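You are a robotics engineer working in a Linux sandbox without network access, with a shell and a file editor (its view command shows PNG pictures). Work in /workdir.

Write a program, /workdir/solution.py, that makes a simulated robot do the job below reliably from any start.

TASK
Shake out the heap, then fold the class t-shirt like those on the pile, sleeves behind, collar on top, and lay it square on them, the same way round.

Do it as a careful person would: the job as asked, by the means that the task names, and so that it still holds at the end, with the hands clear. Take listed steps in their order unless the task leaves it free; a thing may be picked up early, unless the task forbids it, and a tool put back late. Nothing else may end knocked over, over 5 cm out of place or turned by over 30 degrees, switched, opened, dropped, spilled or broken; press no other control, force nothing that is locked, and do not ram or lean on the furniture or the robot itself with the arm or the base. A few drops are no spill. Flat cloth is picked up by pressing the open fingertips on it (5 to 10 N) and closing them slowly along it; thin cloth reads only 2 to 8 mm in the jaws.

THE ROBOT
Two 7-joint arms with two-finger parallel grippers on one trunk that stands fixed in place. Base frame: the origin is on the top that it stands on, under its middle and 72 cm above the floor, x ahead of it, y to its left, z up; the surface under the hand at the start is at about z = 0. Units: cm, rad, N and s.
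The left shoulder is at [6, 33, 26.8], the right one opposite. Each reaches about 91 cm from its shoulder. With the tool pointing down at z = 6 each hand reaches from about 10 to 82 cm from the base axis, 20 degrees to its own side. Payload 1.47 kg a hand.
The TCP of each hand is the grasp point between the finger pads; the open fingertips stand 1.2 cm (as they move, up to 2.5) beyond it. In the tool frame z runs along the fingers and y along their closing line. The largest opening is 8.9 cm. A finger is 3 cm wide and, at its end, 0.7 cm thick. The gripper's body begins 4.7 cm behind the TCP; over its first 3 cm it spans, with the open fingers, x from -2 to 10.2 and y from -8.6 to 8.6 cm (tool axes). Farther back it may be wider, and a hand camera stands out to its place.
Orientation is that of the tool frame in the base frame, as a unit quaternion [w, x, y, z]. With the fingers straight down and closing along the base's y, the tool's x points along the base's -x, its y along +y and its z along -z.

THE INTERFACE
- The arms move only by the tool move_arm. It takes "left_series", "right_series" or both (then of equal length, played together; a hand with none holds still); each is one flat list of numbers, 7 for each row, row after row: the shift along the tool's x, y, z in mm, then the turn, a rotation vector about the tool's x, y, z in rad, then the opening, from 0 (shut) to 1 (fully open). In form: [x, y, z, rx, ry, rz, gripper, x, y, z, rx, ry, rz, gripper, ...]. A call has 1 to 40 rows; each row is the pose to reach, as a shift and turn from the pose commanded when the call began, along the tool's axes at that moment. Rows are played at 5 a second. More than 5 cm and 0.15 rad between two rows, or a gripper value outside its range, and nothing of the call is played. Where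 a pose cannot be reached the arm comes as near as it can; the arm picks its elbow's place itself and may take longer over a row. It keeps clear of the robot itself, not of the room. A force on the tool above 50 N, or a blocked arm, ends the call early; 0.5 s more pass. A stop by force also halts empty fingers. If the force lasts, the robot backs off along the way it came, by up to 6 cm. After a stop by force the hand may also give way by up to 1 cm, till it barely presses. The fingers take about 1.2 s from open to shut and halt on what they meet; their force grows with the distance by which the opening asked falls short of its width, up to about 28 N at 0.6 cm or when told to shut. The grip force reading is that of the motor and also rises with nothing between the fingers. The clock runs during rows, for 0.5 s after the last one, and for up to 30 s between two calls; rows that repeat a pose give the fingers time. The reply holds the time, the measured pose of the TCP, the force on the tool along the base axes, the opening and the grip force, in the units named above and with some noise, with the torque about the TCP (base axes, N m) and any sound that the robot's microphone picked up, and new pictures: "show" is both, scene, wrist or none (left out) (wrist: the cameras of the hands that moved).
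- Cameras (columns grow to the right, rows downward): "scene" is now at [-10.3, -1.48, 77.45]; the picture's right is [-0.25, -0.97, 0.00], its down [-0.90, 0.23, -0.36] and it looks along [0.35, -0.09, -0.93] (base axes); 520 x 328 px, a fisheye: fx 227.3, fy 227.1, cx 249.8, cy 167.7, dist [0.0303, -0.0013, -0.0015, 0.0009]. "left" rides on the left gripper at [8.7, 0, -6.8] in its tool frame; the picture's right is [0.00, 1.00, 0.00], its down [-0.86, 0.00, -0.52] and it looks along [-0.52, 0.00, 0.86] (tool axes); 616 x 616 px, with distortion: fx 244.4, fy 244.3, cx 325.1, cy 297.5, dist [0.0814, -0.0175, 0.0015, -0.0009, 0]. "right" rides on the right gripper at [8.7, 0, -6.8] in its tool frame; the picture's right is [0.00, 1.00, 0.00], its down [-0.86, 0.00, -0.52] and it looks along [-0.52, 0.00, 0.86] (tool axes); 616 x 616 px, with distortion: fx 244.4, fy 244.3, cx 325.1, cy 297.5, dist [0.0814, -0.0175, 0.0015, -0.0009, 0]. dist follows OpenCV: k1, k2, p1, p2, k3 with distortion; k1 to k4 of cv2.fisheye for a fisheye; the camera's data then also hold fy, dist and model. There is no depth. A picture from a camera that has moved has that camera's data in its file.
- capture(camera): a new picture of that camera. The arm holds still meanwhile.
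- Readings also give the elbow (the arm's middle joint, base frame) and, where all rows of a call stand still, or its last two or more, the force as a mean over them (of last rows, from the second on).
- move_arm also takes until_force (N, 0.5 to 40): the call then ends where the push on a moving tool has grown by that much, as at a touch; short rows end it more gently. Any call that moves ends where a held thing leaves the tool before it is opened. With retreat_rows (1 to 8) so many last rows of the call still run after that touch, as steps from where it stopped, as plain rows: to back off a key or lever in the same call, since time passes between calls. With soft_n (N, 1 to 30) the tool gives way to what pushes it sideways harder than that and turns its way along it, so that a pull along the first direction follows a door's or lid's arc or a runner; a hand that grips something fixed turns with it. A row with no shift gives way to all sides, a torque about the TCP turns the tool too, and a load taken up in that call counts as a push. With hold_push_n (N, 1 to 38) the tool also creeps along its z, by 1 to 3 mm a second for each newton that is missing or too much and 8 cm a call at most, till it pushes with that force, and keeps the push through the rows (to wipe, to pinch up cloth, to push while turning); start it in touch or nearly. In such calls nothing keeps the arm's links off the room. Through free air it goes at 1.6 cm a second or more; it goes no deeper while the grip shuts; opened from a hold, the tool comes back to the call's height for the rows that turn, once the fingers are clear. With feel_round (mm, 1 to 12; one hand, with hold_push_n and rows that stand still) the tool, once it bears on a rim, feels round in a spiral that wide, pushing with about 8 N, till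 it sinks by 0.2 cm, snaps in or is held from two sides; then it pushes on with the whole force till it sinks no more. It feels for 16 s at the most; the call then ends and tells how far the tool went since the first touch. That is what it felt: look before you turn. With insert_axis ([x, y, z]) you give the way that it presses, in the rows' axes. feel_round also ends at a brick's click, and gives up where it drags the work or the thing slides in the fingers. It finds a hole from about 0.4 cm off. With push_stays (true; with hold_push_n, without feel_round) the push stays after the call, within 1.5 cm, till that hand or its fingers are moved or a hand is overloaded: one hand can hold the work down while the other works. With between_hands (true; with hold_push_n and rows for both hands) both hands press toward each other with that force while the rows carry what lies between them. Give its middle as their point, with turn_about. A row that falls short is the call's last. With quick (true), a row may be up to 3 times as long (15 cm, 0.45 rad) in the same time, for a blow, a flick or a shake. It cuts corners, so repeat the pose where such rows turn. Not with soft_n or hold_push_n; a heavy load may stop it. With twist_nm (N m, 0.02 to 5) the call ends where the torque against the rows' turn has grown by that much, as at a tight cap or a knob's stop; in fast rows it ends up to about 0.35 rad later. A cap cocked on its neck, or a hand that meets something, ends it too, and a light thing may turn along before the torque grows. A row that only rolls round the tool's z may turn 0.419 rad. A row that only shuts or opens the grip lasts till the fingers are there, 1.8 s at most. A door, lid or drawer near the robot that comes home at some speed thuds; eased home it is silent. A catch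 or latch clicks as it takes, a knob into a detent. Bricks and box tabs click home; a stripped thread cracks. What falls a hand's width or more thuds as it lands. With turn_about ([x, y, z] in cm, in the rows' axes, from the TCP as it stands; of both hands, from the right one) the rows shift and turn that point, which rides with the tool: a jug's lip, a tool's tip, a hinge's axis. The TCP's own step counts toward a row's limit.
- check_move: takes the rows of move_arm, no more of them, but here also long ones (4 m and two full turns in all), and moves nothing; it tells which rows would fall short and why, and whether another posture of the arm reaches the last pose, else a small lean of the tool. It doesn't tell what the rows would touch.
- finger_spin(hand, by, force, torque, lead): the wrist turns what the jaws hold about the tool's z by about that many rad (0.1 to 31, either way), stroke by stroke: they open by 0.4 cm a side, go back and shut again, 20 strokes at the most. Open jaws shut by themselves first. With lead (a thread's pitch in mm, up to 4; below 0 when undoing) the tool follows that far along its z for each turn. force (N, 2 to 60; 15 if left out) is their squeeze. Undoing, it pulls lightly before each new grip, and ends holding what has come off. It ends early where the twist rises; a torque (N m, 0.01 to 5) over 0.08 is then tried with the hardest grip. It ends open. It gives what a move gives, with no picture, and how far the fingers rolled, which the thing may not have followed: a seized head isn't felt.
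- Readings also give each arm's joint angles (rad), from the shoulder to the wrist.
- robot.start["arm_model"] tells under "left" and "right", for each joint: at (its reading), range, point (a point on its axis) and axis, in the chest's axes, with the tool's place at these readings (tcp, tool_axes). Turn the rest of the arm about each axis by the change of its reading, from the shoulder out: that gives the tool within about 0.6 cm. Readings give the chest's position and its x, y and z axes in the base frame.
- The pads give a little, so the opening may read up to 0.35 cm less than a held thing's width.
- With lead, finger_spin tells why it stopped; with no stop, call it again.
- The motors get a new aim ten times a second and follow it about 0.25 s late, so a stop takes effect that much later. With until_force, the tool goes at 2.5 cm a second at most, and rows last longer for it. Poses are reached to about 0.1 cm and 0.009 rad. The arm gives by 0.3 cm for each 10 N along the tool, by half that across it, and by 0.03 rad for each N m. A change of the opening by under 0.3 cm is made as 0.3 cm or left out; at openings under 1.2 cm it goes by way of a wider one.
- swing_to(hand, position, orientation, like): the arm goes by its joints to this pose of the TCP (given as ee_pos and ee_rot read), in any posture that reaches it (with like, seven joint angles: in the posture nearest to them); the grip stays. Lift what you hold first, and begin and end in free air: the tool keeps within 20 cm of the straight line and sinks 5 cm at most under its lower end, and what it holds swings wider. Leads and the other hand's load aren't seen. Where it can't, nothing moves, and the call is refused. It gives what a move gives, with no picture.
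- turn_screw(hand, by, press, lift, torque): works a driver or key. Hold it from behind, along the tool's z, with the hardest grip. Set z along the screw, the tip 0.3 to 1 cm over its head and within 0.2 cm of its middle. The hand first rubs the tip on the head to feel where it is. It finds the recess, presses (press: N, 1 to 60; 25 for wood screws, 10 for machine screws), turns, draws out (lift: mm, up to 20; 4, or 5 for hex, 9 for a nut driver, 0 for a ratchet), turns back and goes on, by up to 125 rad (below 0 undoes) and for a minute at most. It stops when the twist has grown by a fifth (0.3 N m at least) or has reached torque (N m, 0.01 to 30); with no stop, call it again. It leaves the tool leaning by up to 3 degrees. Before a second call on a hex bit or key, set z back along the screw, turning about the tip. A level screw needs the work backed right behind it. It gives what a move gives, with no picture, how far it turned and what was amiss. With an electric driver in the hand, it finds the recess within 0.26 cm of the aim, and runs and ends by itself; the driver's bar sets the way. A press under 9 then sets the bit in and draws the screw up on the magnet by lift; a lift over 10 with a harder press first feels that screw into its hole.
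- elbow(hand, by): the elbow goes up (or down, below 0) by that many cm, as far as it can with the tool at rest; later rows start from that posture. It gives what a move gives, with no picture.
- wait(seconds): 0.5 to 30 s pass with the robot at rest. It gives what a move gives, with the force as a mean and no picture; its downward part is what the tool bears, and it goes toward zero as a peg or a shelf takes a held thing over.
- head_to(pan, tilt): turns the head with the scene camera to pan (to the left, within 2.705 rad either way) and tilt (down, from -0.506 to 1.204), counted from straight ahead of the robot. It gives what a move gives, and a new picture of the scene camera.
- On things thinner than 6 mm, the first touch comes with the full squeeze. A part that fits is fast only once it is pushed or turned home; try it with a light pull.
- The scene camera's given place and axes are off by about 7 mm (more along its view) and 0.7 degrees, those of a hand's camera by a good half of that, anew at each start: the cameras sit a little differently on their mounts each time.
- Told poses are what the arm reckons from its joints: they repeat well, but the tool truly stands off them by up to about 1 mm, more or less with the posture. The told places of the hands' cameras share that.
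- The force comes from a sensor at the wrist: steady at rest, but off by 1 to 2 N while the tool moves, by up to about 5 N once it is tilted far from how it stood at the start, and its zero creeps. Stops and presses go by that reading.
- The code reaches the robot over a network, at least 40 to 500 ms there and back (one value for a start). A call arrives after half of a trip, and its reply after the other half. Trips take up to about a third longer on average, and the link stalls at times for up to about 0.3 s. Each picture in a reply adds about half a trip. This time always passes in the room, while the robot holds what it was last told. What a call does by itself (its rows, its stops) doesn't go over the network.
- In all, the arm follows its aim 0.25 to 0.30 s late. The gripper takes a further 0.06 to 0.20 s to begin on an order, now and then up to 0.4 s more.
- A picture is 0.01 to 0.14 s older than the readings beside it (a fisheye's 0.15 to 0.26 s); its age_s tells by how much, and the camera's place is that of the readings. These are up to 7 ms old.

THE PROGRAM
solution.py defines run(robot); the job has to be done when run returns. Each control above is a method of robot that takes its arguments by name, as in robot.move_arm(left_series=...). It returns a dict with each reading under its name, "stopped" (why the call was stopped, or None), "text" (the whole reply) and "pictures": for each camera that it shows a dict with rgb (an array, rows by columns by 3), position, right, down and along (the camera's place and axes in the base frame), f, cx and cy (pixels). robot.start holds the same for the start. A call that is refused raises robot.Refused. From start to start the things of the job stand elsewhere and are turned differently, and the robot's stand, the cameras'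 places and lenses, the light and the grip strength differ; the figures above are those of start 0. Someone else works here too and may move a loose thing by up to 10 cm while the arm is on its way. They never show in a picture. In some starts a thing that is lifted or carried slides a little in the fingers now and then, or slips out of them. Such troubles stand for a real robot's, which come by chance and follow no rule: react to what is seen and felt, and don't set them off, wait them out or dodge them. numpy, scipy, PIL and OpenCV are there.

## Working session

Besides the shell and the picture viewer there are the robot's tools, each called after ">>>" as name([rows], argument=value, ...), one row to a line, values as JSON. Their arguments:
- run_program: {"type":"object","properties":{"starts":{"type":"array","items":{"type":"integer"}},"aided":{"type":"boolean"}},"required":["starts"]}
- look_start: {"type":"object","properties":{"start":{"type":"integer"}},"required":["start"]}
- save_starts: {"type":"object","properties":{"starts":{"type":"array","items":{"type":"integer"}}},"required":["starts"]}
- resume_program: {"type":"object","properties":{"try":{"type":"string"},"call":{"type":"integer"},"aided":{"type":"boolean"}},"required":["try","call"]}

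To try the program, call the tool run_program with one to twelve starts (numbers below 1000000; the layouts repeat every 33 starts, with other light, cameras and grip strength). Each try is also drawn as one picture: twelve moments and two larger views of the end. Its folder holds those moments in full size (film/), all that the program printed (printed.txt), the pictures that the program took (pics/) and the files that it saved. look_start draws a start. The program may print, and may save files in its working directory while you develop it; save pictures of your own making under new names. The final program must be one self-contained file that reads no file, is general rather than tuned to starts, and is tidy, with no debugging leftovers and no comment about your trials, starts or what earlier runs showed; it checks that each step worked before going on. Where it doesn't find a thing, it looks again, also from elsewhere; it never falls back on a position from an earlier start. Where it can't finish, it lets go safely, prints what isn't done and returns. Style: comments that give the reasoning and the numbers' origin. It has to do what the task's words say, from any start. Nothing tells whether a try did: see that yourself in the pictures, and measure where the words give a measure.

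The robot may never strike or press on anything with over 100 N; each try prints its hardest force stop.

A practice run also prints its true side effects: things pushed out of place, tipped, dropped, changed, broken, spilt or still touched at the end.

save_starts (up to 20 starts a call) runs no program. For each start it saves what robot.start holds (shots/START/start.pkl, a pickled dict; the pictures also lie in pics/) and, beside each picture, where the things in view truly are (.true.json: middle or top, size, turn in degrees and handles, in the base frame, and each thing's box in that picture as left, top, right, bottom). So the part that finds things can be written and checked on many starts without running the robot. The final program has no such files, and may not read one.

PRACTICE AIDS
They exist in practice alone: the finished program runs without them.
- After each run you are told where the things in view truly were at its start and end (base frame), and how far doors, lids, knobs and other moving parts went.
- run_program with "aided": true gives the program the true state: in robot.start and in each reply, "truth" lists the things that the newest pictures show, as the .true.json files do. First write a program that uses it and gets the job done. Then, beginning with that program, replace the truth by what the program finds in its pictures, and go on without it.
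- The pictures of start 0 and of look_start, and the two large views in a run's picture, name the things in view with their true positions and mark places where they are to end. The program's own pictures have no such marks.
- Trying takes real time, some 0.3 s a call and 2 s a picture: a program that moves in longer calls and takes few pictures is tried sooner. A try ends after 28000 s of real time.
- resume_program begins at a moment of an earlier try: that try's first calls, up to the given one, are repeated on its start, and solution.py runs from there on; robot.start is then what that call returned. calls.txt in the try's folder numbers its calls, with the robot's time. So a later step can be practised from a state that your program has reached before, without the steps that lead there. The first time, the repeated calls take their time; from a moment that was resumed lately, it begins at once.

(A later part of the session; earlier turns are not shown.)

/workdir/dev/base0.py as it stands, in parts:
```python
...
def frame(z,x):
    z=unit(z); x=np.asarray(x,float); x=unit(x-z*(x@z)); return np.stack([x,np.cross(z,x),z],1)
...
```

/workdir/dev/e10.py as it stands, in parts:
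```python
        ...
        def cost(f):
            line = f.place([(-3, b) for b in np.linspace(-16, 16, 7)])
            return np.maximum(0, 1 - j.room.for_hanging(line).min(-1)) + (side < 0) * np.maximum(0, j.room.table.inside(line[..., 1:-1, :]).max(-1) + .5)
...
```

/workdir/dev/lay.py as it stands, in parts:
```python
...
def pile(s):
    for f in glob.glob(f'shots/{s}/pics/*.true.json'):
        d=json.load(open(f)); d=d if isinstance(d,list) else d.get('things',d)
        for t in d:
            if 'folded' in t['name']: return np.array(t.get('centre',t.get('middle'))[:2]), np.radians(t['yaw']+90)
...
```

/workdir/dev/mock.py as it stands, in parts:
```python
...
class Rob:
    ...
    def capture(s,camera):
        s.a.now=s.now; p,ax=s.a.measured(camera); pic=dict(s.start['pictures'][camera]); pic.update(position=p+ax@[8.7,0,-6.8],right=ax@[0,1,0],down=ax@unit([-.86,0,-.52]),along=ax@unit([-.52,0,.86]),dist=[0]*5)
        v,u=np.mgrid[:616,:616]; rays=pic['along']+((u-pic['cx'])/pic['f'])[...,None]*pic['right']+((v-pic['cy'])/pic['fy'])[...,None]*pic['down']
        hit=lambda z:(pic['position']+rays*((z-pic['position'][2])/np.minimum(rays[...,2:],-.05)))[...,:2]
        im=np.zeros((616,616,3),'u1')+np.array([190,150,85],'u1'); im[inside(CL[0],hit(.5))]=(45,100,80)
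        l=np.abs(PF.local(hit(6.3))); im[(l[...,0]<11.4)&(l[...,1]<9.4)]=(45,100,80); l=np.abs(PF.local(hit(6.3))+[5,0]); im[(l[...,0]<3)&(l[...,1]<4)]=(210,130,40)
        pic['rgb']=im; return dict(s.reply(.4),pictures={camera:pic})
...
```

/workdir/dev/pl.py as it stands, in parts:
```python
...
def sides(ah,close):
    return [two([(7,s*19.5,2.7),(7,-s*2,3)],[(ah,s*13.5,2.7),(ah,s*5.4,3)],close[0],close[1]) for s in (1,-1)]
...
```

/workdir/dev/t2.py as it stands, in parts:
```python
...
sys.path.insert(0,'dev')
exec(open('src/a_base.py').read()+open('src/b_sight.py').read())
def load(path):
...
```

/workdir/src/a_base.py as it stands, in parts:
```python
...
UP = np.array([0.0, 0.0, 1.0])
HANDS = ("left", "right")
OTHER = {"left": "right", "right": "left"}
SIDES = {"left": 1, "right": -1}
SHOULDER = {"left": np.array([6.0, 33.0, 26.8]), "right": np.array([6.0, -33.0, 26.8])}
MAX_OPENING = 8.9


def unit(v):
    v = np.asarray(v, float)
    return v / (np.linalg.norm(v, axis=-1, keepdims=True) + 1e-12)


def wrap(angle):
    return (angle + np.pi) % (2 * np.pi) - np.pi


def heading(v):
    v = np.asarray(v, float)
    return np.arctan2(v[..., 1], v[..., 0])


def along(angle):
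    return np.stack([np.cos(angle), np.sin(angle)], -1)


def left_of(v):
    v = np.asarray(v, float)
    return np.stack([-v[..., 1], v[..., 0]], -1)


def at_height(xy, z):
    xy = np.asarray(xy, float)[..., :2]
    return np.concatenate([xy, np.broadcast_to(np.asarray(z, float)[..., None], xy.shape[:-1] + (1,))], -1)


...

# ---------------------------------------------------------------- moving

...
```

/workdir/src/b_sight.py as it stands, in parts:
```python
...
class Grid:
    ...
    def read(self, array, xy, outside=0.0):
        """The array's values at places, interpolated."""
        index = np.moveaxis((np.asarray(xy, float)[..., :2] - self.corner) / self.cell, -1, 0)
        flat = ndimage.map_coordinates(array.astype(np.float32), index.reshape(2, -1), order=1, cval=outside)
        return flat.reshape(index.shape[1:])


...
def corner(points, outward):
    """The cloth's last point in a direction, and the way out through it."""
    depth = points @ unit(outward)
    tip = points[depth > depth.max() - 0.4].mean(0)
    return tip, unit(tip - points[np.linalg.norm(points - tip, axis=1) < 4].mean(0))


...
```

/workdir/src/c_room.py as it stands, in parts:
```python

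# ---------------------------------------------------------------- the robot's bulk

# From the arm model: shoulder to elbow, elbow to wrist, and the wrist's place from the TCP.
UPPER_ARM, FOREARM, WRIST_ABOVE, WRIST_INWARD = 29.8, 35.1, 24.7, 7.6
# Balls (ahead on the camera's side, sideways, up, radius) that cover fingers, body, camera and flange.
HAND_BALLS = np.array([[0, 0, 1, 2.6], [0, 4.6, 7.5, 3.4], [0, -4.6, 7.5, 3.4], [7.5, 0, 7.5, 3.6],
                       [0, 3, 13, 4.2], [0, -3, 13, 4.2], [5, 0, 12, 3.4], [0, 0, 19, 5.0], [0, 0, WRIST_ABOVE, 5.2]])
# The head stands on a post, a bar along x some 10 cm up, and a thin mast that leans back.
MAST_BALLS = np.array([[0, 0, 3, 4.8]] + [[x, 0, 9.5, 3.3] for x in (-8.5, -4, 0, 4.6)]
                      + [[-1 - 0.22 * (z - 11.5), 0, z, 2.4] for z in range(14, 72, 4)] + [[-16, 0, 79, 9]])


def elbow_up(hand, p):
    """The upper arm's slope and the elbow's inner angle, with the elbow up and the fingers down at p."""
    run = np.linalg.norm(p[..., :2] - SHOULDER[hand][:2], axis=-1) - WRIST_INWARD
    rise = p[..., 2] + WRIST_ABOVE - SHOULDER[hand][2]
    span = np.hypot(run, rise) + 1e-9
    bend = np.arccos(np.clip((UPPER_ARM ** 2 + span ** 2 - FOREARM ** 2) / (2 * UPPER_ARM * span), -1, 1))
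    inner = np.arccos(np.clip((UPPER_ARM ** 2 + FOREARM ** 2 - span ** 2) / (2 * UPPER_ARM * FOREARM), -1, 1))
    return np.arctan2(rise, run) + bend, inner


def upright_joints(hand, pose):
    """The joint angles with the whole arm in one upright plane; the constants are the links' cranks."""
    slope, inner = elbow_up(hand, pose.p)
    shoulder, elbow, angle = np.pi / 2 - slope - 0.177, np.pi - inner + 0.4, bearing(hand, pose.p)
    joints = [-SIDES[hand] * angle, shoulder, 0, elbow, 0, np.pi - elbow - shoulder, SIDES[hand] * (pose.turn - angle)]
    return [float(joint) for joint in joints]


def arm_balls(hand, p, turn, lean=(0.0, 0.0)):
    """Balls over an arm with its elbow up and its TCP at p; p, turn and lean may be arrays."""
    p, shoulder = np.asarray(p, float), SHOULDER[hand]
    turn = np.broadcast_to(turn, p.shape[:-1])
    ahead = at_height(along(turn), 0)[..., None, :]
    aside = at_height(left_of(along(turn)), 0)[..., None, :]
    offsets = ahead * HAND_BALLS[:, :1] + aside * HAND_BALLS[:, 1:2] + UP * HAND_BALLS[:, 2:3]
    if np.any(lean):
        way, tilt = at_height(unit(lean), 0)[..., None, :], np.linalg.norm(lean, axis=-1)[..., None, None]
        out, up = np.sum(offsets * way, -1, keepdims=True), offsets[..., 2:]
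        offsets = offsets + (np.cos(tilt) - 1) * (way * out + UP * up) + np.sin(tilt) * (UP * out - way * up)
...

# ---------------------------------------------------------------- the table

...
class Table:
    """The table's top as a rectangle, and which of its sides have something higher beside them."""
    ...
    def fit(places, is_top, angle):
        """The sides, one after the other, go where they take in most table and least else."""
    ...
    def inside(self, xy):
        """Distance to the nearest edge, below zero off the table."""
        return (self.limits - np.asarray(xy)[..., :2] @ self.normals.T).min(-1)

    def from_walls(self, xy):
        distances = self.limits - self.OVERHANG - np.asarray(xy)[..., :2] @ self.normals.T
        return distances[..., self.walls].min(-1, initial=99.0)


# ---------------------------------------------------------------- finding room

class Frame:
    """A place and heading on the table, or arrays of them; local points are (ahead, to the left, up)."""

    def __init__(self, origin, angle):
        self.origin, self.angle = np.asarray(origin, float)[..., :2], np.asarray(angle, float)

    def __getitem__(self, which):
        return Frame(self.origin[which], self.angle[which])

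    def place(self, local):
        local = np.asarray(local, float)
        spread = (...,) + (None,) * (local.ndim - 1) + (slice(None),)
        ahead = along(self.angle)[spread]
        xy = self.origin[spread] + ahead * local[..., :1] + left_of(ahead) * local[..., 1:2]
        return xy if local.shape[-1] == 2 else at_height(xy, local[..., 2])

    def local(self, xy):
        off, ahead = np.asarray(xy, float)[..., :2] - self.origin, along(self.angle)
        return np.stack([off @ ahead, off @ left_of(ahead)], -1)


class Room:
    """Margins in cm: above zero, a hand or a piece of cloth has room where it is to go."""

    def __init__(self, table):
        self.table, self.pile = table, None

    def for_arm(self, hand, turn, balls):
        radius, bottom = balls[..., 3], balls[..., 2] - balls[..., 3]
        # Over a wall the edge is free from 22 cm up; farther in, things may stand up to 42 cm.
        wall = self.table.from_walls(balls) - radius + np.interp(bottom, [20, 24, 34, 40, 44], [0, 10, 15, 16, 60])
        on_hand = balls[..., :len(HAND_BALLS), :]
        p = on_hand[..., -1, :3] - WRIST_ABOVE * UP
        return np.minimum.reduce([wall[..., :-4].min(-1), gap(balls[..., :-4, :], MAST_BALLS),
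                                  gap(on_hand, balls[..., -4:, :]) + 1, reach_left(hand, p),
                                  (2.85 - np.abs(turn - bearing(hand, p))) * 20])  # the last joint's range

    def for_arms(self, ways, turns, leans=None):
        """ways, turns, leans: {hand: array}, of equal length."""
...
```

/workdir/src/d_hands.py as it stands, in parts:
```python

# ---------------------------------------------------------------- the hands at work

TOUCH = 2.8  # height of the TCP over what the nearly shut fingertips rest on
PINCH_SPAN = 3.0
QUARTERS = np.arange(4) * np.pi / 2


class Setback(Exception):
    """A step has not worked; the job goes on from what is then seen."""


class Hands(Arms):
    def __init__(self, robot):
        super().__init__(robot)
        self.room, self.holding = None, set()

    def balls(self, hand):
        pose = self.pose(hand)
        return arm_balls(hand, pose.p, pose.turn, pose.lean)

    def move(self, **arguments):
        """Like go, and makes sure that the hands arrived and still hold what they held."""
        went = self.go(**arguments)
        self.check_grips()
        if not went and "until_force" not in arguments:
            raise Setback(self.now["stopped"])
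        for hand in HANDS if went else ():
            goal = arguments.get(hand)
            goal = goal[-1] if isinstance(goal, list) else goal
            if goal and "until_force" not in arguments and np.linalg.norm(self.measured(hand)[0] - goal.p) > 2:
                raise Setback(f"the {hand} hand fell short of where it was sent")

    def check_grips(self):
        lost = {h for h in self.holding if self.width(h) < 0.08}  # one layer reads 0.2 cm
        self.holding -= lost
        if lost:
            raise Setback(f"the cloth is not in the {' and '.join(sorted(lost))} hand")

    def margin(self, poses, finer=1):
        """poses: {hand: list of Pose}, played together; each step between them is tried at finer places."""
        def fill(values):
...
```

```bash
cd /workdir; python3 - <<'E'
s=open('src/a_base.py').read()
head=s[:s.index('# ---------------------------------------------------------------- moving')]
head=head.replace('MAX_OPENING = 8.9\n','MAX_OPENING = 8.9\nQUARTERS = np.arange(4) * np.pi / 2\n')
open('src/a_base.py','w').write(head+'''# ---------------------------------------------------------------- poses

# A pose is seven numbers: the fingertips' place (z is that of their lowest edge), the heading of the
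# hand's camera side, the lean (the way the fingertips are swung out, in rad) and the opening in cm.
# A way is an array of poses.
TIP, Z, TURN, LEAN, OPENING = slice(0, 3), 2, 3, slice(4, 6), 6
FINGER = 2.7  # from the TCP to the ends of the nearly shut fingers


def pose(tip=(0.0, 0.0, 0.0), turn=0.0, lean=(0.0, 0.0), opening=0.0):
    parts = [np.asarray(tip, float), np.asarray(turn, float)[..., None],
             np.asarray(lean, float), np.asarray(opening, float)[..., None]]
    shape = np.broadcast_shapes(*(part.shape[:-1] for part in parts))
    return np.concatenate([np.broadcast_to(part, shape + part.shape[-1:]) for part in parts], -1)


def changed(q, **parts):
    return pose(**{"tip": q[..., TIP], "turn": q[..., TURN], "lean": q[..., LEAN], "opening": q[..., OPENING], **parts})


def resampled(way, times):
    """The way's poses at fractional row numbers."""
    return np.stack([np.interp(times, np.arange(len(way)), column) for column in np.transpose(way)], -1)


def finer(way, parts):
    return resampled(way, np.arange((len(way) - 1) * parts + 1) / parts)


def fingers(q):
    """The way the fingers point."""
    tilt = np.linalg.norm(q[..., LEAN], axis=-1)
    return at_height(unit(q[..., LEAN]) * np.sin(tilt)[..., None], -np.cos(tilt))


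def tool_frame(q):
    """The TCP and the tool's axes; a leaning finger, 3 by 0.7 cm at its end, stands on an edge."""
    x = at_height(along(q[..., TURN]), 0)
    upright = np.stack([x, np.cross(x, UP), np.broadcast_to(-UP, x.shape)], -1)
    tilt = Rotation.from_rotvec(at_height(-left_of(q[..., LEAN]), 0).reshape(-1, 3)).as_matrix()
    axes = tilt.reshape(upright.shape) @ upright
    edge = np.abs(axes[..., 2, :2]) @ [[1.5], [0.7]]
    return q[..., TIP] - FINGER * axes[..., 2] + UP * edge, axes


def flange(q):
    """Where the hand's axis meets the arm, 24.7 cm behind the TCP in the arm model."""
    return q[..., TIP] - (FINGER + 24.7) * fingers(q)


def bearing(hand, p):
    return heading(np.asarray(p, float)[..., :2] - SHOULDER[hand][:2])


def roll(hand, q):
    """The last joint's angle: it reads zero with the camera facing away from the shoulder."""
    return q[..., TURN] - bearing(hand, flange(q))


def facing(hand, way):
    """The way with whole turns added to its headings, so that the last joint stays in mid-range."""
    rolls = roll(hand, way)
    middle = (rolls.max(-1, keepdims=True) + rolls.min(-1, keepdims=True)) / 2
    return changed(way, turn=way[..., TURN] + wrap(middle) - middle)


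class Arms:
    """Moves the hands through poses given in the base frame."""

    def __init__(self, robot):
        self.robot, self.now = robot, robot.start
        self.asked = {h: self.now[h + "_grip_width"] for h in HANDS}

    def call(self, name, **arguments):
        self.now = getattr(self.robot, name)(**arguments)
        return self.now

    def width(self, hand):
        return self.now[hand + "_grip_width"]

    def measured(self, hand):
        w, x, y, z = self.now[hand + "_ee_rot"]
        return np.array(self.now[hand + "_ee_pos"], float), Rotation.from_quat([x, y, z, w]).as_matrix()

    def where(self, hand):
        p, axes = self.measured(hand)
        lean = unit(axes[:2, 2]) * np.arccos(np.clip(-axes[2, 2], -1, 1))
        upright = Rotation.from_rotvec(at_height(left_of(lean), 0)).as_matrix() @ axes
        q = pose(p, heading(upright[:, 0]), lean, self.asked[hand])
        q[TIP] += p - tool_frame(q)[0]
        # The last joint tells which of the headings a full turn apart the wrist is really at.
        q[TURN] += 2 * np.pi * np.round((self.now[hand + "_joint angles"][6] * SIDES[hand] - roll(hand, q)) / (2 * np.pi))
        return q

    def series(self, rows):
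        """Rows of poses as move_arm takes them."""
        series = {}
        for hand, way in rows.items():
            (p, axes), (places, turned) = self.measured(hand), tool_frame(way)
            numbers = np.c_[10 * (places - p) @ axes, Rotation.from_matrix(axes.T @ turned).as_rotvec(),
                            np.clip(way[:, OPENING] / MAX_OPENING, 0, 1)]
            series[hand + "_series"] = numbers.round(4).ravel().tolist()
        return series

    def play(self, rows, **options):
        """Sends rows as they are; False where the robot stopped."""
        rows = {h: np.array(way) for h, way in rows.items()}
        for first in range(0, max(map(len, rows.values())), 40):
            part = {h: way[first:first + 40] for h, way in rows.items()}
            self.asked.update({h: way[-1, OPENING] for h, way in part.items()})
            if self.call("move_arm", **self.series(part), **options)["stopped"]:
                return False
        return True

    def go(self, ways, step=4.3, **options):
        """Plays the hands' ways together, at most step cm a row and within move_arm's limits."""
        ways = {h: np.vstack([self.where(h), way]) for h, way in ways.items()}
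        legs = np.diff(list(ways.values()), axis=1)
        turns = np.linalg.norm(legs[..., TURN:OPENING], axis=-1) / (0.4 if options.get("quick") else 0.135)
        counts = np.ceil(np.maximum(np.linalg.norm(legs[..., TIP], axis=-1) / step, turns).max(0) + 1e-6)
        times = np.concatenate([leg + np.arange(1, count + 1) / count for leg, count in enumerate(counts)])
        return self.play({h: resampled(way, times) for h, way in ways.items()}, **options)

    def picture(self, camera):
        return self.robot.capture(camera=camera)["pictures"][camera]
''')

s=open('src/b_sight.py').read()
s=s.replace('''    tip = points[depth > depth.max() - 0.4].mean(0)
    return tip, unit(tip - points[np.linalg.norm(points - tip, axis=1) < 4].mean(0))
''','''    ends = points[depth > depth.max() - 0.4]
    tip = ends[np.linalg.norm(ends - points[np.argmax(depth)], axis=1) < 4].mean(0)
    return tip, unit(tip - points[np.linalg.norm(points - tip, axis=1) < 4].mean(0))
''')
s+='''

def edges(points, stations):
    """The least and the greatest second coordinate of points at these first coordinates."""
    rows = [points[np.abs(points[:, 0] - station) < 0.6, 1] for station in stations]
    return np.transpose([(row.min(), row.max()) if len(row) else (np.nan, np.nan) for row in rows])
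'''
open('src/b_sight.py','w').write(s)

s=open('src/c_room.py').read()
table=s[s.index('# ---------------------------------------------------------------- the table'):s.index('# ---------------------------------------------------------------- finding room')]
open('src/c_room.py','w').write('''

# ---------------------------------------------------------------- the robot's bulk

# From the arm model: shoulder to elbow, elbow to wrist, and the wrist's offset from the hand's axis.
UPPER_ARM, FOREARM, WRIST_OFFSET = 29.8, 35.1, 7.6
# Balls (tool axes, radius) that cover the fingers, the gripper's body, the camera and the flange.
HAND_BALLS = np.array([[0, 0, -1, 2.6], [0, 4.6, -7.5, 3.4], [0, -4.6, -7.5, 3.4], [7.5, 0, -7.5, 3.6], [0, 3, -13, 4.2],
                       [0, -3, -13, 4.2], [5, 0, -12, 3.4], [0, 0, -19, 5.0], [0, 0, -24.7, 5.2]])
# The head stands on a post, a bar along x some 10 cm up, and a thin mast that leans back.
MAST_BALLS = np.array([[0, 0, 3, 4.8]] + [[x, 0, 9.5, 3.3] for x in (-8.5, -4, 0, 4.6)]
                      + [[-1 - 0.22 * (z - 11.5), 0, z, 2.4] for z in range(14, 72, 4)] + [[-16, 0, 79, 9]])
POST_RADIUS, PEDESTAL_RADIUS = 4.3, 6.5
# Parts of an arm's balls: the hand, all that swings about, the part round the shoulder, the pedestal.
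ON_HAND, SWINGING, ON_BASE, ON_PEDESTAL = slice(0, 9), slice(0, 15), slice(15, None), slice(-3, None)


def wrist(hand, q):
    """The wrist's middle: it lies beside the hand's axis, toward the shoulder."""
    end, down = flange(q), fingers(q)
    outward = at_height(along(bearing(hand, end)), 0)
    return end - WRIST_OFFSET * unit(outward - down * np.sum(outward * down, -1, keepdims=True))


def elbow_up(hand, place):
    """The upper arm's slope and the elbow's inner angle, with the elbow up and the wrist at a place."""
    off = place - SHOULDER[hand]
    span = np.linalg.norm(off, axis=-1) + 1e-9
    bend = np.arccos(np.clip((UPPER_ARM ** 2 + span ** 2 - FOREARM ** 2) / (2 * UPPER_ARM * span), -1, 1))
    inner = np.arccos(np.clip((UPPER_ARM ** 2 + FOREARM ** 2 - span ** 2) / (2 * UPPER_ARM * FOREARM), -1, 1))
    return np.arcsin(off[..., 2] / span) + bend, inner


def upright_joints(hand, q):
    """The joint angles with the arm in one upright plane; the constants are the links' cranks."""
    slope, inner = elbow_up(hand, wrist(hand, q))
    shoulder, elbow, angle = np.pi / 2 - slope - 0.177, np.pi - inner + 0.4, bearing(hand, flange(q))
    pitch = np.pi - elbow - shoulder - q[LEAN] @ along(angle)
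    return [float(joint) for joint in (-SIDES[hand] * angle, shoulder, 0, elbow, 0, pitch, SIDES[hand] * roll(hand, q))]


def arm_balls(hand, q):
    """Balls (x, y, z, radius) over an arm with its elbow up."""
    (tcp, axes), shoulder, joint = tool_frame(q), SHOULDER[hand], wrist(hand, q)
    outward, slope = along(bearing(hand, joint)), elbow_up(hand, joint)[0]
    elbow = shoulder + UPPER_ARM * at_height(outward * np.cos(slope)[..., None], np.sin(slope))
    aside = at_height(left_of(outward), 0)
    links = [joint + (elbow - joint) * t for t in (0, 0.25, 0.5, 0.75, 1)] + [elbow + (shoulder - elbow) / 3]
    # The shoulder's housing bulges to the sides.
    links += [shoulder + (elbow - shoulder) * t + aside * b for t, b in ((1 / 3, 5), (1 / 3, -5), (0, 3.5), (0, -3.5))]
    links += [np.broadcast_to(at_height(shoulder, z), tcp.shape) for z in (17, 9, 2)]
    radii = np.r_[HAND_BALLS[:, 3], 5.5, 5.5, 6, 6, 7, 7, [7.5] * 4, [PEDESTAL_RADIUS] * 3]
    middles = np.concatenate([tcp[..., None, :] + HAND_BALLS[:, :3] @ np.swapaxes(axes, -1, -2), np.stack(links, -2)], -2)
    return np.concatenate([middles, np.broadcast_to(radii[:, None], middles.shape[:-1] + (1,))], -1).astype(np.float32)


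def gap(balls, others):
    """The least distance between two sets of balls."""
    a, b = balls[..., :3], np.swapaxes(others[..., :3], -1, -2).astype(np.float32)
    squares = np.sum(a * a, -1, keepdims=True) + np.sum(b * b, -2, keepdims=True) - 2 * (a @ b)
    return ((np.sqrt(np.abs(squares)) - others[..., None, :, 3].astype(np.float32)).min(-1) - balls[..., 3]).min(-1)


def reaching(hand, q):
    """The poses with the fingers swung outward where the upright hand would not get that far."""
    lack = np.linalg.norm(wrist(hand, q) - SHOULDER[hand], axis=-1) - (UPPER_ARM + FOREARM - 6)
    tilt = np.clip(lack / 20, 0, np.interp(q[..., Z], [1, 10], [0.25, 0.7]))  # 1 rad gains about 20 cm
    return changed(q, lean=q[..., LEAN] + tilt[..., None] * along(bearing(hand, q)))


'''+table+'''# ---------------------------------------------------------------- finding room

class Frame:
    """A place and heading on the table, or arrays of them; local points are (ahead, to the left, up)."""

    def __init__(self, origin, angle):
        self.origin, self.angle = np.asarray(origin, float)[..., :2], np.asarray(angle, float)

    def __getitem__(self, which):
        return Frame(self.origin[which], self.angle[which])

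    def place(self, local):
        local = np.asarray(local, float)
        spread = (...,) + (None,) * (local.ndim - 1) + (slice(None),)
        ahead = along(self.angle)[spread]
        xy = self.origin[spread] + ahead * local[..., :1] + left_of(ahead) * local[..., 1:2]
        return xy if local.shape[-1] == 2 else at_height(xy, local[..., 2])

    def local(self, xy):
        off, ahead = np.asarray(xy, float)[..., :2] - self.origin, along(self.angle)
        return np.stack([off @ ahead, off @ left_of(ahead)], -1)

    def ways(self, local):
        """The hands' local ways in the base frame."""
        turned = Frame(0 * self.origin, self.angle)
        return {h: facing(h, pose(self.place(way[:, TIP]), way[:, TURN] + self.angle[..., None],
                                  turned.place(way[:, LEAN]), way[:, OPENING])) for h, way in local.items()}


class Pile:
    """The top of the pile; its frame lies in the middle and heads toward the collar."""

    def __init__(self, frame, length, width, height):
        self.frame, self.length, self.width, self.height = frame, length, width, height

    def outside(self, xy):
        """Distance from the pile's outline, below zero over the pile."""
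        off = np.abs(self.frame.local(xy)) - [self.length / 2, self.width / 2]
        return np.linalg.norm(np.maximum(off, 0), axis=-1) + np.minimum(off.max(-1), 0)

    def balls(self):
        spots = [(a * (self.length / 2 - 3), b * (self.width / 2 - 3), self.height / 2)
                 for a in np.linspace(-1, 1, 4) for b in np.linspace(-1, 1, 4)]
        return np.c_[self.frame.place(spots), np.full(len(spots), self.height / 2 + 2.5)]


class Room:
    """Margins in cm: above zero, a hand or a piece of cloth has room where it is to go."""

    def __init__(self, table):
        self.table, self.pile = table, None

    def for_arm(self, hand, q, balls):
        radius, bottom = balls[..., 3], balls[..., 2] - balls[..., 3]
        # Over a wall the edge is free from 22 cm up; farther in, things may stand up to 42 cm.
        wall = self.table.from_walls(balls) - radius + np.interp(bottom, [20, 24, 34, 40, 44], [0, 10, 15, 16, 60])
        below = bottom
        if self.pile:
            beside, above = np.maximum(self.pile.outside(balls), 0), np.maximum(balls[..., 2] - self.pile.height, 0)
            below = np.minimum(below, np.hypot(beside, above) - radius)
        joint = wrist(hand, q)
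        span, inward = np.linalg.norm(joint - SHOULDER[hand], axis=-1), -SIDES[hand] * bearing(hand, joint)
        return [wall[..., SWINGING].min(-1), below[..., 1:ON_HAND.stop].min(-1),
                gap(balls[..., ON_HAND, :], MAST_BALLS), gap(balls[..., ON_HAND.stop:SWINGING.stop, :], MAST_BALLS),
                gap(balls[..., ON_HAND, :], balls[..., ON_BASE.start + 2:, :]) + 1,
                # The wrist keeps 2.5 cm short of a stretched arm, and the elbow folds no nearer than 10.5 cm.
                np.minimum(UPPER_ARM + FOREARM - 2.5 - span, span - 10.5),
                # The first joint ends at 3.05 rad, and the arm gets behind the robot on the mast's side only.
                30 * np.minimum(2.95 - inward, 1.6 + inward),
                20 * (2.85 - np.abs(roll(hand, q))),  # the last joint's range
                20 * (0.95 - np.linalg.norm(q[..., LEAN], axis=-1))]

    def for_arms(self, ways):
        """The margins of each kind, along the last axis; a hand that is left out counts as parked."""
        balls = {h: arm_balls(h, way) for h, way in ways.items()}
        margins = [margin for h, way in ways.items() for margin in self.for_arm(h, way, balls[h])]
        for h in ways:
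            parked = np.array([[*SHOULDER[OTHER[h]][:2], z, r] for z, r in ((5, 7), (16, 7), (27, 11), (37, 12))])
            margins.append(gap(balls[h][..., SWINGING, :], balls.get(OTHER[h], parked)))
        return np.stack(np.broadcast_arrays(*margins), -1)

    def for_sliding(self, xy):
        """Cloth that is pushed along flat keeps on the table and off the walls, the robot's feet and the pile."""
        margins = [self.table.from_walls(xy) + Table.OVERHANG - 1, self.table.inside(xy) + 2,
                   np.linalg.norm(xy, axis=-1) - POST_RADIUS, self.pile.outside(xy) - 0.5]
        return np.minimum.reduce(margins + [np.linalg.norm(xy - SHOULDER[h][:2], axis=-1) - PEDESTAL_RADIUS for h in HANDS])

    def for_hanging(self, xy):
        """Hanging cloth also meets the bar under the mast, and it swings."""
        from_bar = np.hypot(xy[..., 0] - np.clip(xy[..., 0], -7.5, 3.5), xy[..., 1]) - 4.5
        margins = [self.table.from_walls(xy) + Table.OVERHANG - 1, self.pile.outside(xy) - 4,
                   np.minimum(from_bar, 4 * from_bar)]  # the bar is narrow, but cloth cannot pass through it
        return np.minimum.reduce(margins + [np.linalg.norm(xy - SHOULDER[h][:2], axis=-1) - 7 for h in HANDS])

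    def for_laying(self, xy):
        return np.minimum(self.for_hanging(xy), self.table.inside(xy) + 1)

    def for_stage(self, frames, options):
        """The best margin among options, each {hand: local way}."""
        return np.max([self.for_arms({h: reaching(h, way) for h, way in frames.ways(option).items()}).min((-1, -2))
                       for option in options], 0)

    def best_frame(self, fit, heart, stages, middle, within, cost, enough=4.0):
        """Where a piece of work has most room at least cost; its local point heart lies near middle.

        fit gives the cloth's margin for frames; each stage is a list of options for the hands.
        """
        def rate(frames):
            penalty, margin = cost(frames), np.minimum(fit(frames), enough)
            for count, options in zip([1000] + [300] * len(stages), stages):
                keep = np.argsort(penalty - margin, kind="stable")[:count]
                frames, penalty = frames[keep], penalty[keep]
                margin = np.minimum(margin[keep], self.for_stage(frames, options))
            order = np.argsort(penalty - margin, kind="stable")
            return frames[order], margin[order]

        def spread(middles, angles, shifts, turns):
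            off = np.stack(np.meshgrid(shifts, shifts, turns, indexing="ij"), -1).reshape(-1, 3)
            angles = (angles[:, None] + off[:, 2]).ravel()
            return Frame((middles[:, None] + off[:, :2]).reshape(-1, 2) - Frame((0, 0), angles).place(heart), angles)

        frames, _ = rate(spread(np.array([middle[:2]], float), np.zeros(1),
                                np.arange(-within, within + 1, 4.0), np.arange(0, 2 * np.pi, np.pi / 12)))
        frames, margin = rate(spread(frames[:8].place(heart), frames.angle[:8], [-1.4, 0, 1.4], [-0.1, -0.05, 0, 0.05, 0.1]))
        return frames[0], float(margin[0])


def ease(ways, margins, give, enough):
    """Bends the hands' ways smoothly till they have enough room; returns them and the price of the bending.

    give: for each pose, the shift (cm), turn, lean toward the camera's side and lean across it (rad)
    that are each worth 1 cm of room.
    """
    seed = np.array(list(ways.values()))
    count, ahead = seed.shape[1], along(seed[..., TURN])
    give = np.broadcast_to(give, (count, 4))
    kinds = [pose(axis * give[:, :1]) for axis in np.eye(3)]
    kinds += [pose(turn=give[:, 1]), pose(lean=ahead * give[:, 2:3]), pose(lean=left_of(ahead) * give[:, 3:])]
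    moves = np.array([kind * only[:, None, None] for kind in kinds if kind.any() for only in np.eye(len(ways))])
    knots = min(count, 8)
    bumps = np.exp(-(np.linspace(0, knots - 1, count)[:, None] - np.arange(knots)) ** 2)

    def bent(amounts):
        return seed + np.einsum("mhsd,sm->hsd", moves, bumps @ amounts.reshape(knots, -1))

    def lack(plans):
        return np.maximum(enough - margins(dict(zip(ways, np.moveaxis(plans, -3, 0)))), 0)

    def slopes(amounts):
        # A pose's room depends on that pose alone, so one trial for each kind of move serves all poses.
        lacks = lack(bent(amounts) + 0.03 * np.r_[0 * moves[:1], moves])
        by_knot = np.einsum("msg,sk->sgkm", (lacks[1:] - lacks[0]) / 0.03, bumps)
        return np.vstack([by_knot.reshape(-1, len(amounts)), np.eye(len(amounts))])

    amounts = optimize.least_squares(lambda a: np.r_[lack(bent(a)).ravel(), a], np.zeros(knots * len(moves)),
                                     slopes, max_nfev=14, ftol=0.02).x
    return dict(zip(ways, bent(amounts))), float(np.sum(amounts ** 2) / knots)
''')

open('src/d_hands.py','w').write('''

# ---------------------------------------------------------------- the hands at work

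PINCH_SPAN = 3.0
# How readily a pose gives way (see ease): at a pinch both fingertips have to meet the cloth together.
AT_PINCH, WITH_CLOTH, IN_THE_AIR = (0, 0.12, 0.15, 0.04), (0, 0.3, 0.35, 0.3), (4, 0.6, 0.3, 0.3)


class Setback(Exception):
    """A step has not worked; the job goes on from what is then seen."""


def from_pinch(count):
    """The give of a way that begins with a pinch."""
    return np.array([AT_PINCH] + [WITH_CLOTH] * (count - 1))


class Hands(Arms):
    def __init__(self, robot):
        super().__init__(robot)
        self.room, self.holding = None, set()

    def arrived(self, ways):
        return all(np.linalg.norm((self.where(h) - np.atleast_2d(way)[-1])[TIP]) < 2 for h, way in ways.items())

    def move(self, ways, **options):
        """Like go, and makes sure that the hands arrived and still hold what they held."""
        went = self.go(ways, **options)
        self.check_grips()
        if "until_force" not in options and not (went and self.arrived(ways)):
            raise Setback(self.now["stopped"] or "a hand fell short of where it was sent")

    def check_grips(self):
        lost = {h for h in self.holding if self.width(h) < 0.08}  # one layer reads 0.2 cm
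        self.holding -= lost
        if lost:
            raise Setback(f"the cloth is not in the {' and '.join(sorted(lost))} hand")

    def margins(self, ways):
        return self.room.for_arms({**{h: self.where(h) for h in self.holding}, **ways})

    def choose(self, options, costs=0.0, give=WITH_CLOTH, enough=2.0, tries=4):
        """Of options, each {hand: way}, the one with most room for least cost, eased where it needs it.

        Returns its number, its ways and its room.
        """
        def rate(ways):
            margins = np.minimum(self.margins(ways).min(-1), enough)
            return margins.min() + margins.mean(), margins.min()

        rolled = [sum(abs(way[0, TURN] - self.where(h)[TURN]) for h, way in option.items()) for option in options]
        costs = np.add(costs, 0.1 * np.array(rolled))
        scores, rooms = np.transpose([rate(option) for option in options])
        k = np.argmax(scores - costs)
        best = (scores[k] - costs[k], k, options[k], rooms[k])
        # Easing wins back most of the room that an option lacks, so its cost counts for more.
        for k in np.argsort(costs - 0.3 * scores)[:tries]:
            if 2 * enough - costs[k] > best[0] + 0.5:
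                ways, price = ease(options[k], self.margins, give, enough)
                score, room = rate(ways)
                if score - price - costs[k] > best[0]:
                    best = (score - price - costs[k], k, ways, room)
        return best[1:]

    def parked(self, hand):
        """Folded up beside its own shoulder, on the side where the hand is now."""
        angle = SIDES[hand] * (0.2 if abs(bearing(hand, flange(self.where(hand)))) < np.pi / 2 else -2.8)
        return pose(at_height(SHOULDER[hand][:2] + 24 * along(angle), 43), angle, opening=PINCH_SPAN)

    @staticmethod
    def route(hand, start, goal, height, level=0.0, tucked=None, passing=None):
        """Corners of a way up to height, across at level and down: poses with (bearing, radius) for (x, y).

        tucked is the radius, and passing the roll, at which the hand goes between its pedestal and the mast.
        """
        keys = np.array([start] * 4 + [goal] * 4)
        off = flange(keys)[:, :2] - SHOULDER[hand][:2]
        keys[:, 0], keys[:, 1], keys[:, TURN] = heading(off), np.linalg.norm(off, axis=1), roll(hand, keys)
        keys[1:7, Z] = np.maximum(keys[1:7, Z], height)
        keys[3:5, Z] = np.maximum(keys[3:5, Z], level)
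        if tucked:
            keys[2:6, 1], keys[2:6, Z], keys[2:6, LEAN] = tucked, np.maximum(keys[2:6, Z], 29), 0
            keys[3:5, TURN] = keys[3:5, TURN] if passing is None else passing
        # The farther out, the lower the hand must be held.
        highest = np.sqrt(np.maximum(60 ** 2 - (keys[:, 1] - WRIST_OFFSET) ** 2, 150)) + 27 * (1 + fingers(keys)[:, 2])
        keys[1:7, Z] = np.minimum(keys[:, Z], highest)[1:7]
        return keys

    @staticmethod
    def rows_through(routes):
        """The routes as ways with about 5 cm or 0.3 rad from row to row."""
        keys = np.array(list(routes.values()))
        legs = np.diff(keys, axis=1)
        radius = np.maximum(keys[:, 1:, 1], keys[:, :-1, 1])
        needs = [np.sqrt((legs[..., 0] * radius) ** 2 + legs[..., 1] ** 2 + legs[..., Z] ** 2) / 5, np.abs(legs[..., 0]) / 0.25,
                 np.abs(legs[..., 0] + legs[..., TURN]) / 0.3, np.linalg.norm(legs[..., LEAN], axis=-1) / 0.15]
        counts = np.ceil(np.max(needs, (0, 1)) - 0.02)
        times = np.concatenate([[0]] + [leg + np.arange(1, count + 1) / count for leg, count in enumerate(counts)] + [[7]])
        ways = {}
        for hand, route in routes.items():
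            rows = resampled(route, times)
            angle, radius = rows[:, 0].copy(), rows[:, 1:2].copy()
            rows[:, :2] = 0
            rows[:, :2] = SHOULDER[hand][:2] + radius * along(angle) - flange(rows)[:, :2]
            ways[hand] = changed(rows, turn=rows[:, TURN] + angle)
        return ways

    def find_way(self, starts, goals, height):
        """The way with most room for the hands in goals, and how much less it has than it could."""
        still = {h: q for h, q in starts.items() if h not in goals}
        ends = self.room.for_arms({**still, **{h: np.array([starts[h], goals[h]]) for h in goals}}).min()
        enough, found = min(ends, 2.0), []  # no way has more room than its ends
        tucks = [(hands, radius, passing) for hands in {*((h,) for h in goals), tuple(goals)}
                 for radius, passing in ((21.0, None), (18.0, None), (19.0, -np.pi / 2), (19.0, np.pi / 2))]
        for level, (hands, *tuck) in [(z, ((), None)) for z in (0, 21, 32, 42)] + [(z, t) for z in (29, 41) for t in sorted(tucks, key=str)]:
            ways = self.rows_through({h: self.route(h, starts[h], goals[h], height, level, *tuck * (h in hands)) for h in goals})
            margins = self.room.for_arms({**still, **ways}).min(-1)
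            if margins.min() > enough - 0.5:
                return ways, 0.0
            found.append((np.sum(np.maximum(enough - margins, 0) ** 2), margins.min(), ways))
        best = max((entry[1:] for entry in found), key=lambda entry: entry[0])
        for _, _, seed in sorted(found, key=lambda entry: entry[0])[:3]:
            lows = np.array([way[:, Z] for way in seed.values()])
            count = lows.shape[1]
            # The ends stay where they are, a hand near the table goes straight up or down, and none sinks.
            from_ends = np.minimum(np.arange(count), count - 2 - np.arange(count))
            free = np.clip(from_ends / 3, 0, 1) * np.clip(lows.min(0) / 10, 0, 1)

            def margins(ways):
                sunk = [way[..., Z] - np.minimum(low, height) + 2 for way, low in zip(ways.values(), lows)]
                return np.concatenate([self.room.for_arms({**still, **ways}), np.stack(sunk, -1)], -1)

            ways = ease(seed, margins, np.outer(free, IN_THE_AIR), 2.0)[0]
            best = max(best, (margins(ways).min(), ways), key=lambda entry: entry[0])
            if best[0] > enough - 1:
                break
        return best[1], enough - best[0]

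    def travel(self, goals, height=9.0):
        """Takes hands to poses by a way that has room; an empty hand with nothing to do is parked."""
        goals = dict(goals)
        for idle in set(HANDS) - set(goals) - self.holding:
            if np.linalg.norm((self.parked(idle) - self.where(idle))[TIP]) > 1:
                goals[idle] = self.parked(idle)
        orders = [[goals]] if goals else [[]]
        if len(goals) == 2:
            # In turn; or one of them makes way for the other first.
            orders += [[{h: goals[h]}, {OTHER[h]: goals[OTHER[h]]}] for h in HANDS]
            orders += [[{h: self.parked(h)}, {OTHER[h]: goals[OTHER[h]]}, {h: goals[h]}] for h in HANDS if h not in self.holding]
        best = (np.inf, [])
        for order in orders:
            places, lack, legs = {h: self.where(h) for h in HANDS}, 0.0, []
            for part in order:
                ways, short = self.find_way(places, part, height)
                places.update(part)
                lack = max(lack, short, -self.room.for_arms(places).min() * (part is not order[-1]))
                legs.append(ways)
                if lack > best[0]:
                    break
            best = min(best, (lack, legs), key=lambda entry: entry[0])
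            if best[0] < 1.2:
                break
        if best[0] > 3.5:
            raise Setback("there is no room for the hands to pass")
        for ways in best[1]:
            self.follow(ways)

    def follow(self, ways):
        """Plays ways from their second row on, and sets the arms upright after each 0.9 rad round their bases."""
        rounds = np.max([np.cumsum(np.abs(np.diff(bearing(h, flange(way))))) for h, way in ways.items()], 0)
        high = np.flatnonzero(np.min([way[:, Z] for way in ways.values()], 0) > 8)
        stops = {*(np.flatnonzero(np.diff(rounds // 0.9)) + 1), len(rounds)}
        if len(high) and high[-1] > 0 and rounds[-1] % 0.9 > 0.4:
            stops.add(high[-1])
        first = 0
        for stop in sorted(stops):
            self.move({h: way[first + 1:stop + 1] for h, way in ways.items()}, step=8, quick=True)
            self.straighten(*ways)
            first = stop

    def straighten(self, *hands):
        """Rows turn the third joint along with the first, till the elbow lies on its side; a swing undoes that."""
        for hand in hands:
            q = self.where(hand)
            if abs(self.now[hand + "_joint angles"][2]) > 0.25 and q[Z] > 7:
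                try:
                    self.call("swing_to", hand=hand, position=self.now[hand + "_ee_pos"],
                              orientation=self.now[hand + "_ee_rot"], like=upright_joints(hand, q))
                except self.robot.Refused:
                    pass

    def pinch(self, poses, span=PINCH_SPAN, inward=None):
        """Presses the open fingertips on the cloth with 7 N and closes them slowly along it.

        A hand that comes up empty tries once more, wider and a little toward the place inward.
        """
        for last in (False, True):
            self.travel({h: changed(q + pose(0.3 * UP), opening=span) for h, q in poses.items()})
            openings = np.r_[span, span, np.arange(span - 0.7, 0.8, -0.7), 0]
            self.play({h: changed(self.where(h), opening=openings) for h in poses}, hold_push_n=7)
            self.holding |= set(poses)
            empty = [h for h in poses if self.width(h) < 0.08]
            if last or not empty or inward is None:
                break
            self.let_go(*empty, rise=6.0)
            poses = {h: poses[h] + pose(at_height(1.5 * unit(inward - poses[h][:2]), 0)) for h in empty}
            span += 1
        self.check_grips()

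    def let_go(self, *hands, rise=8.0, span=PINCH_SPAN):
        """Opens the fingers and draws them back along their length, or straight up where that has more room."""
        self.holding -= set(hands)
        if hands:
            now = {h: changed(self.where(h), opening=span) for h in hands}
            options = [{h: np.array([q, q + pose(rise * (UP * upward - fingers(q) * (1 - upward)))]) for h, q in now.items()}
                       for upward in (0, 1)]
            self.move(self.choose(options, [0, 0.2], tries=0)[1])

    def shake(self, direction):
        """Three jerks of 7 cm to each side, each with a drop of 4 cm."""
        jerks = [at_height(7 * s * direction, -dip) for s, dip in ((1, 0), (-1, 4), (1, 0), (-1, 4), (1, 0), (0, 0), (0, 0))]
        self.play({h: self.where(h) + pose(jerks) for h in self.holding}, quick=True)
        self.check_grips()
''')
E
```

```text
(no output)
```

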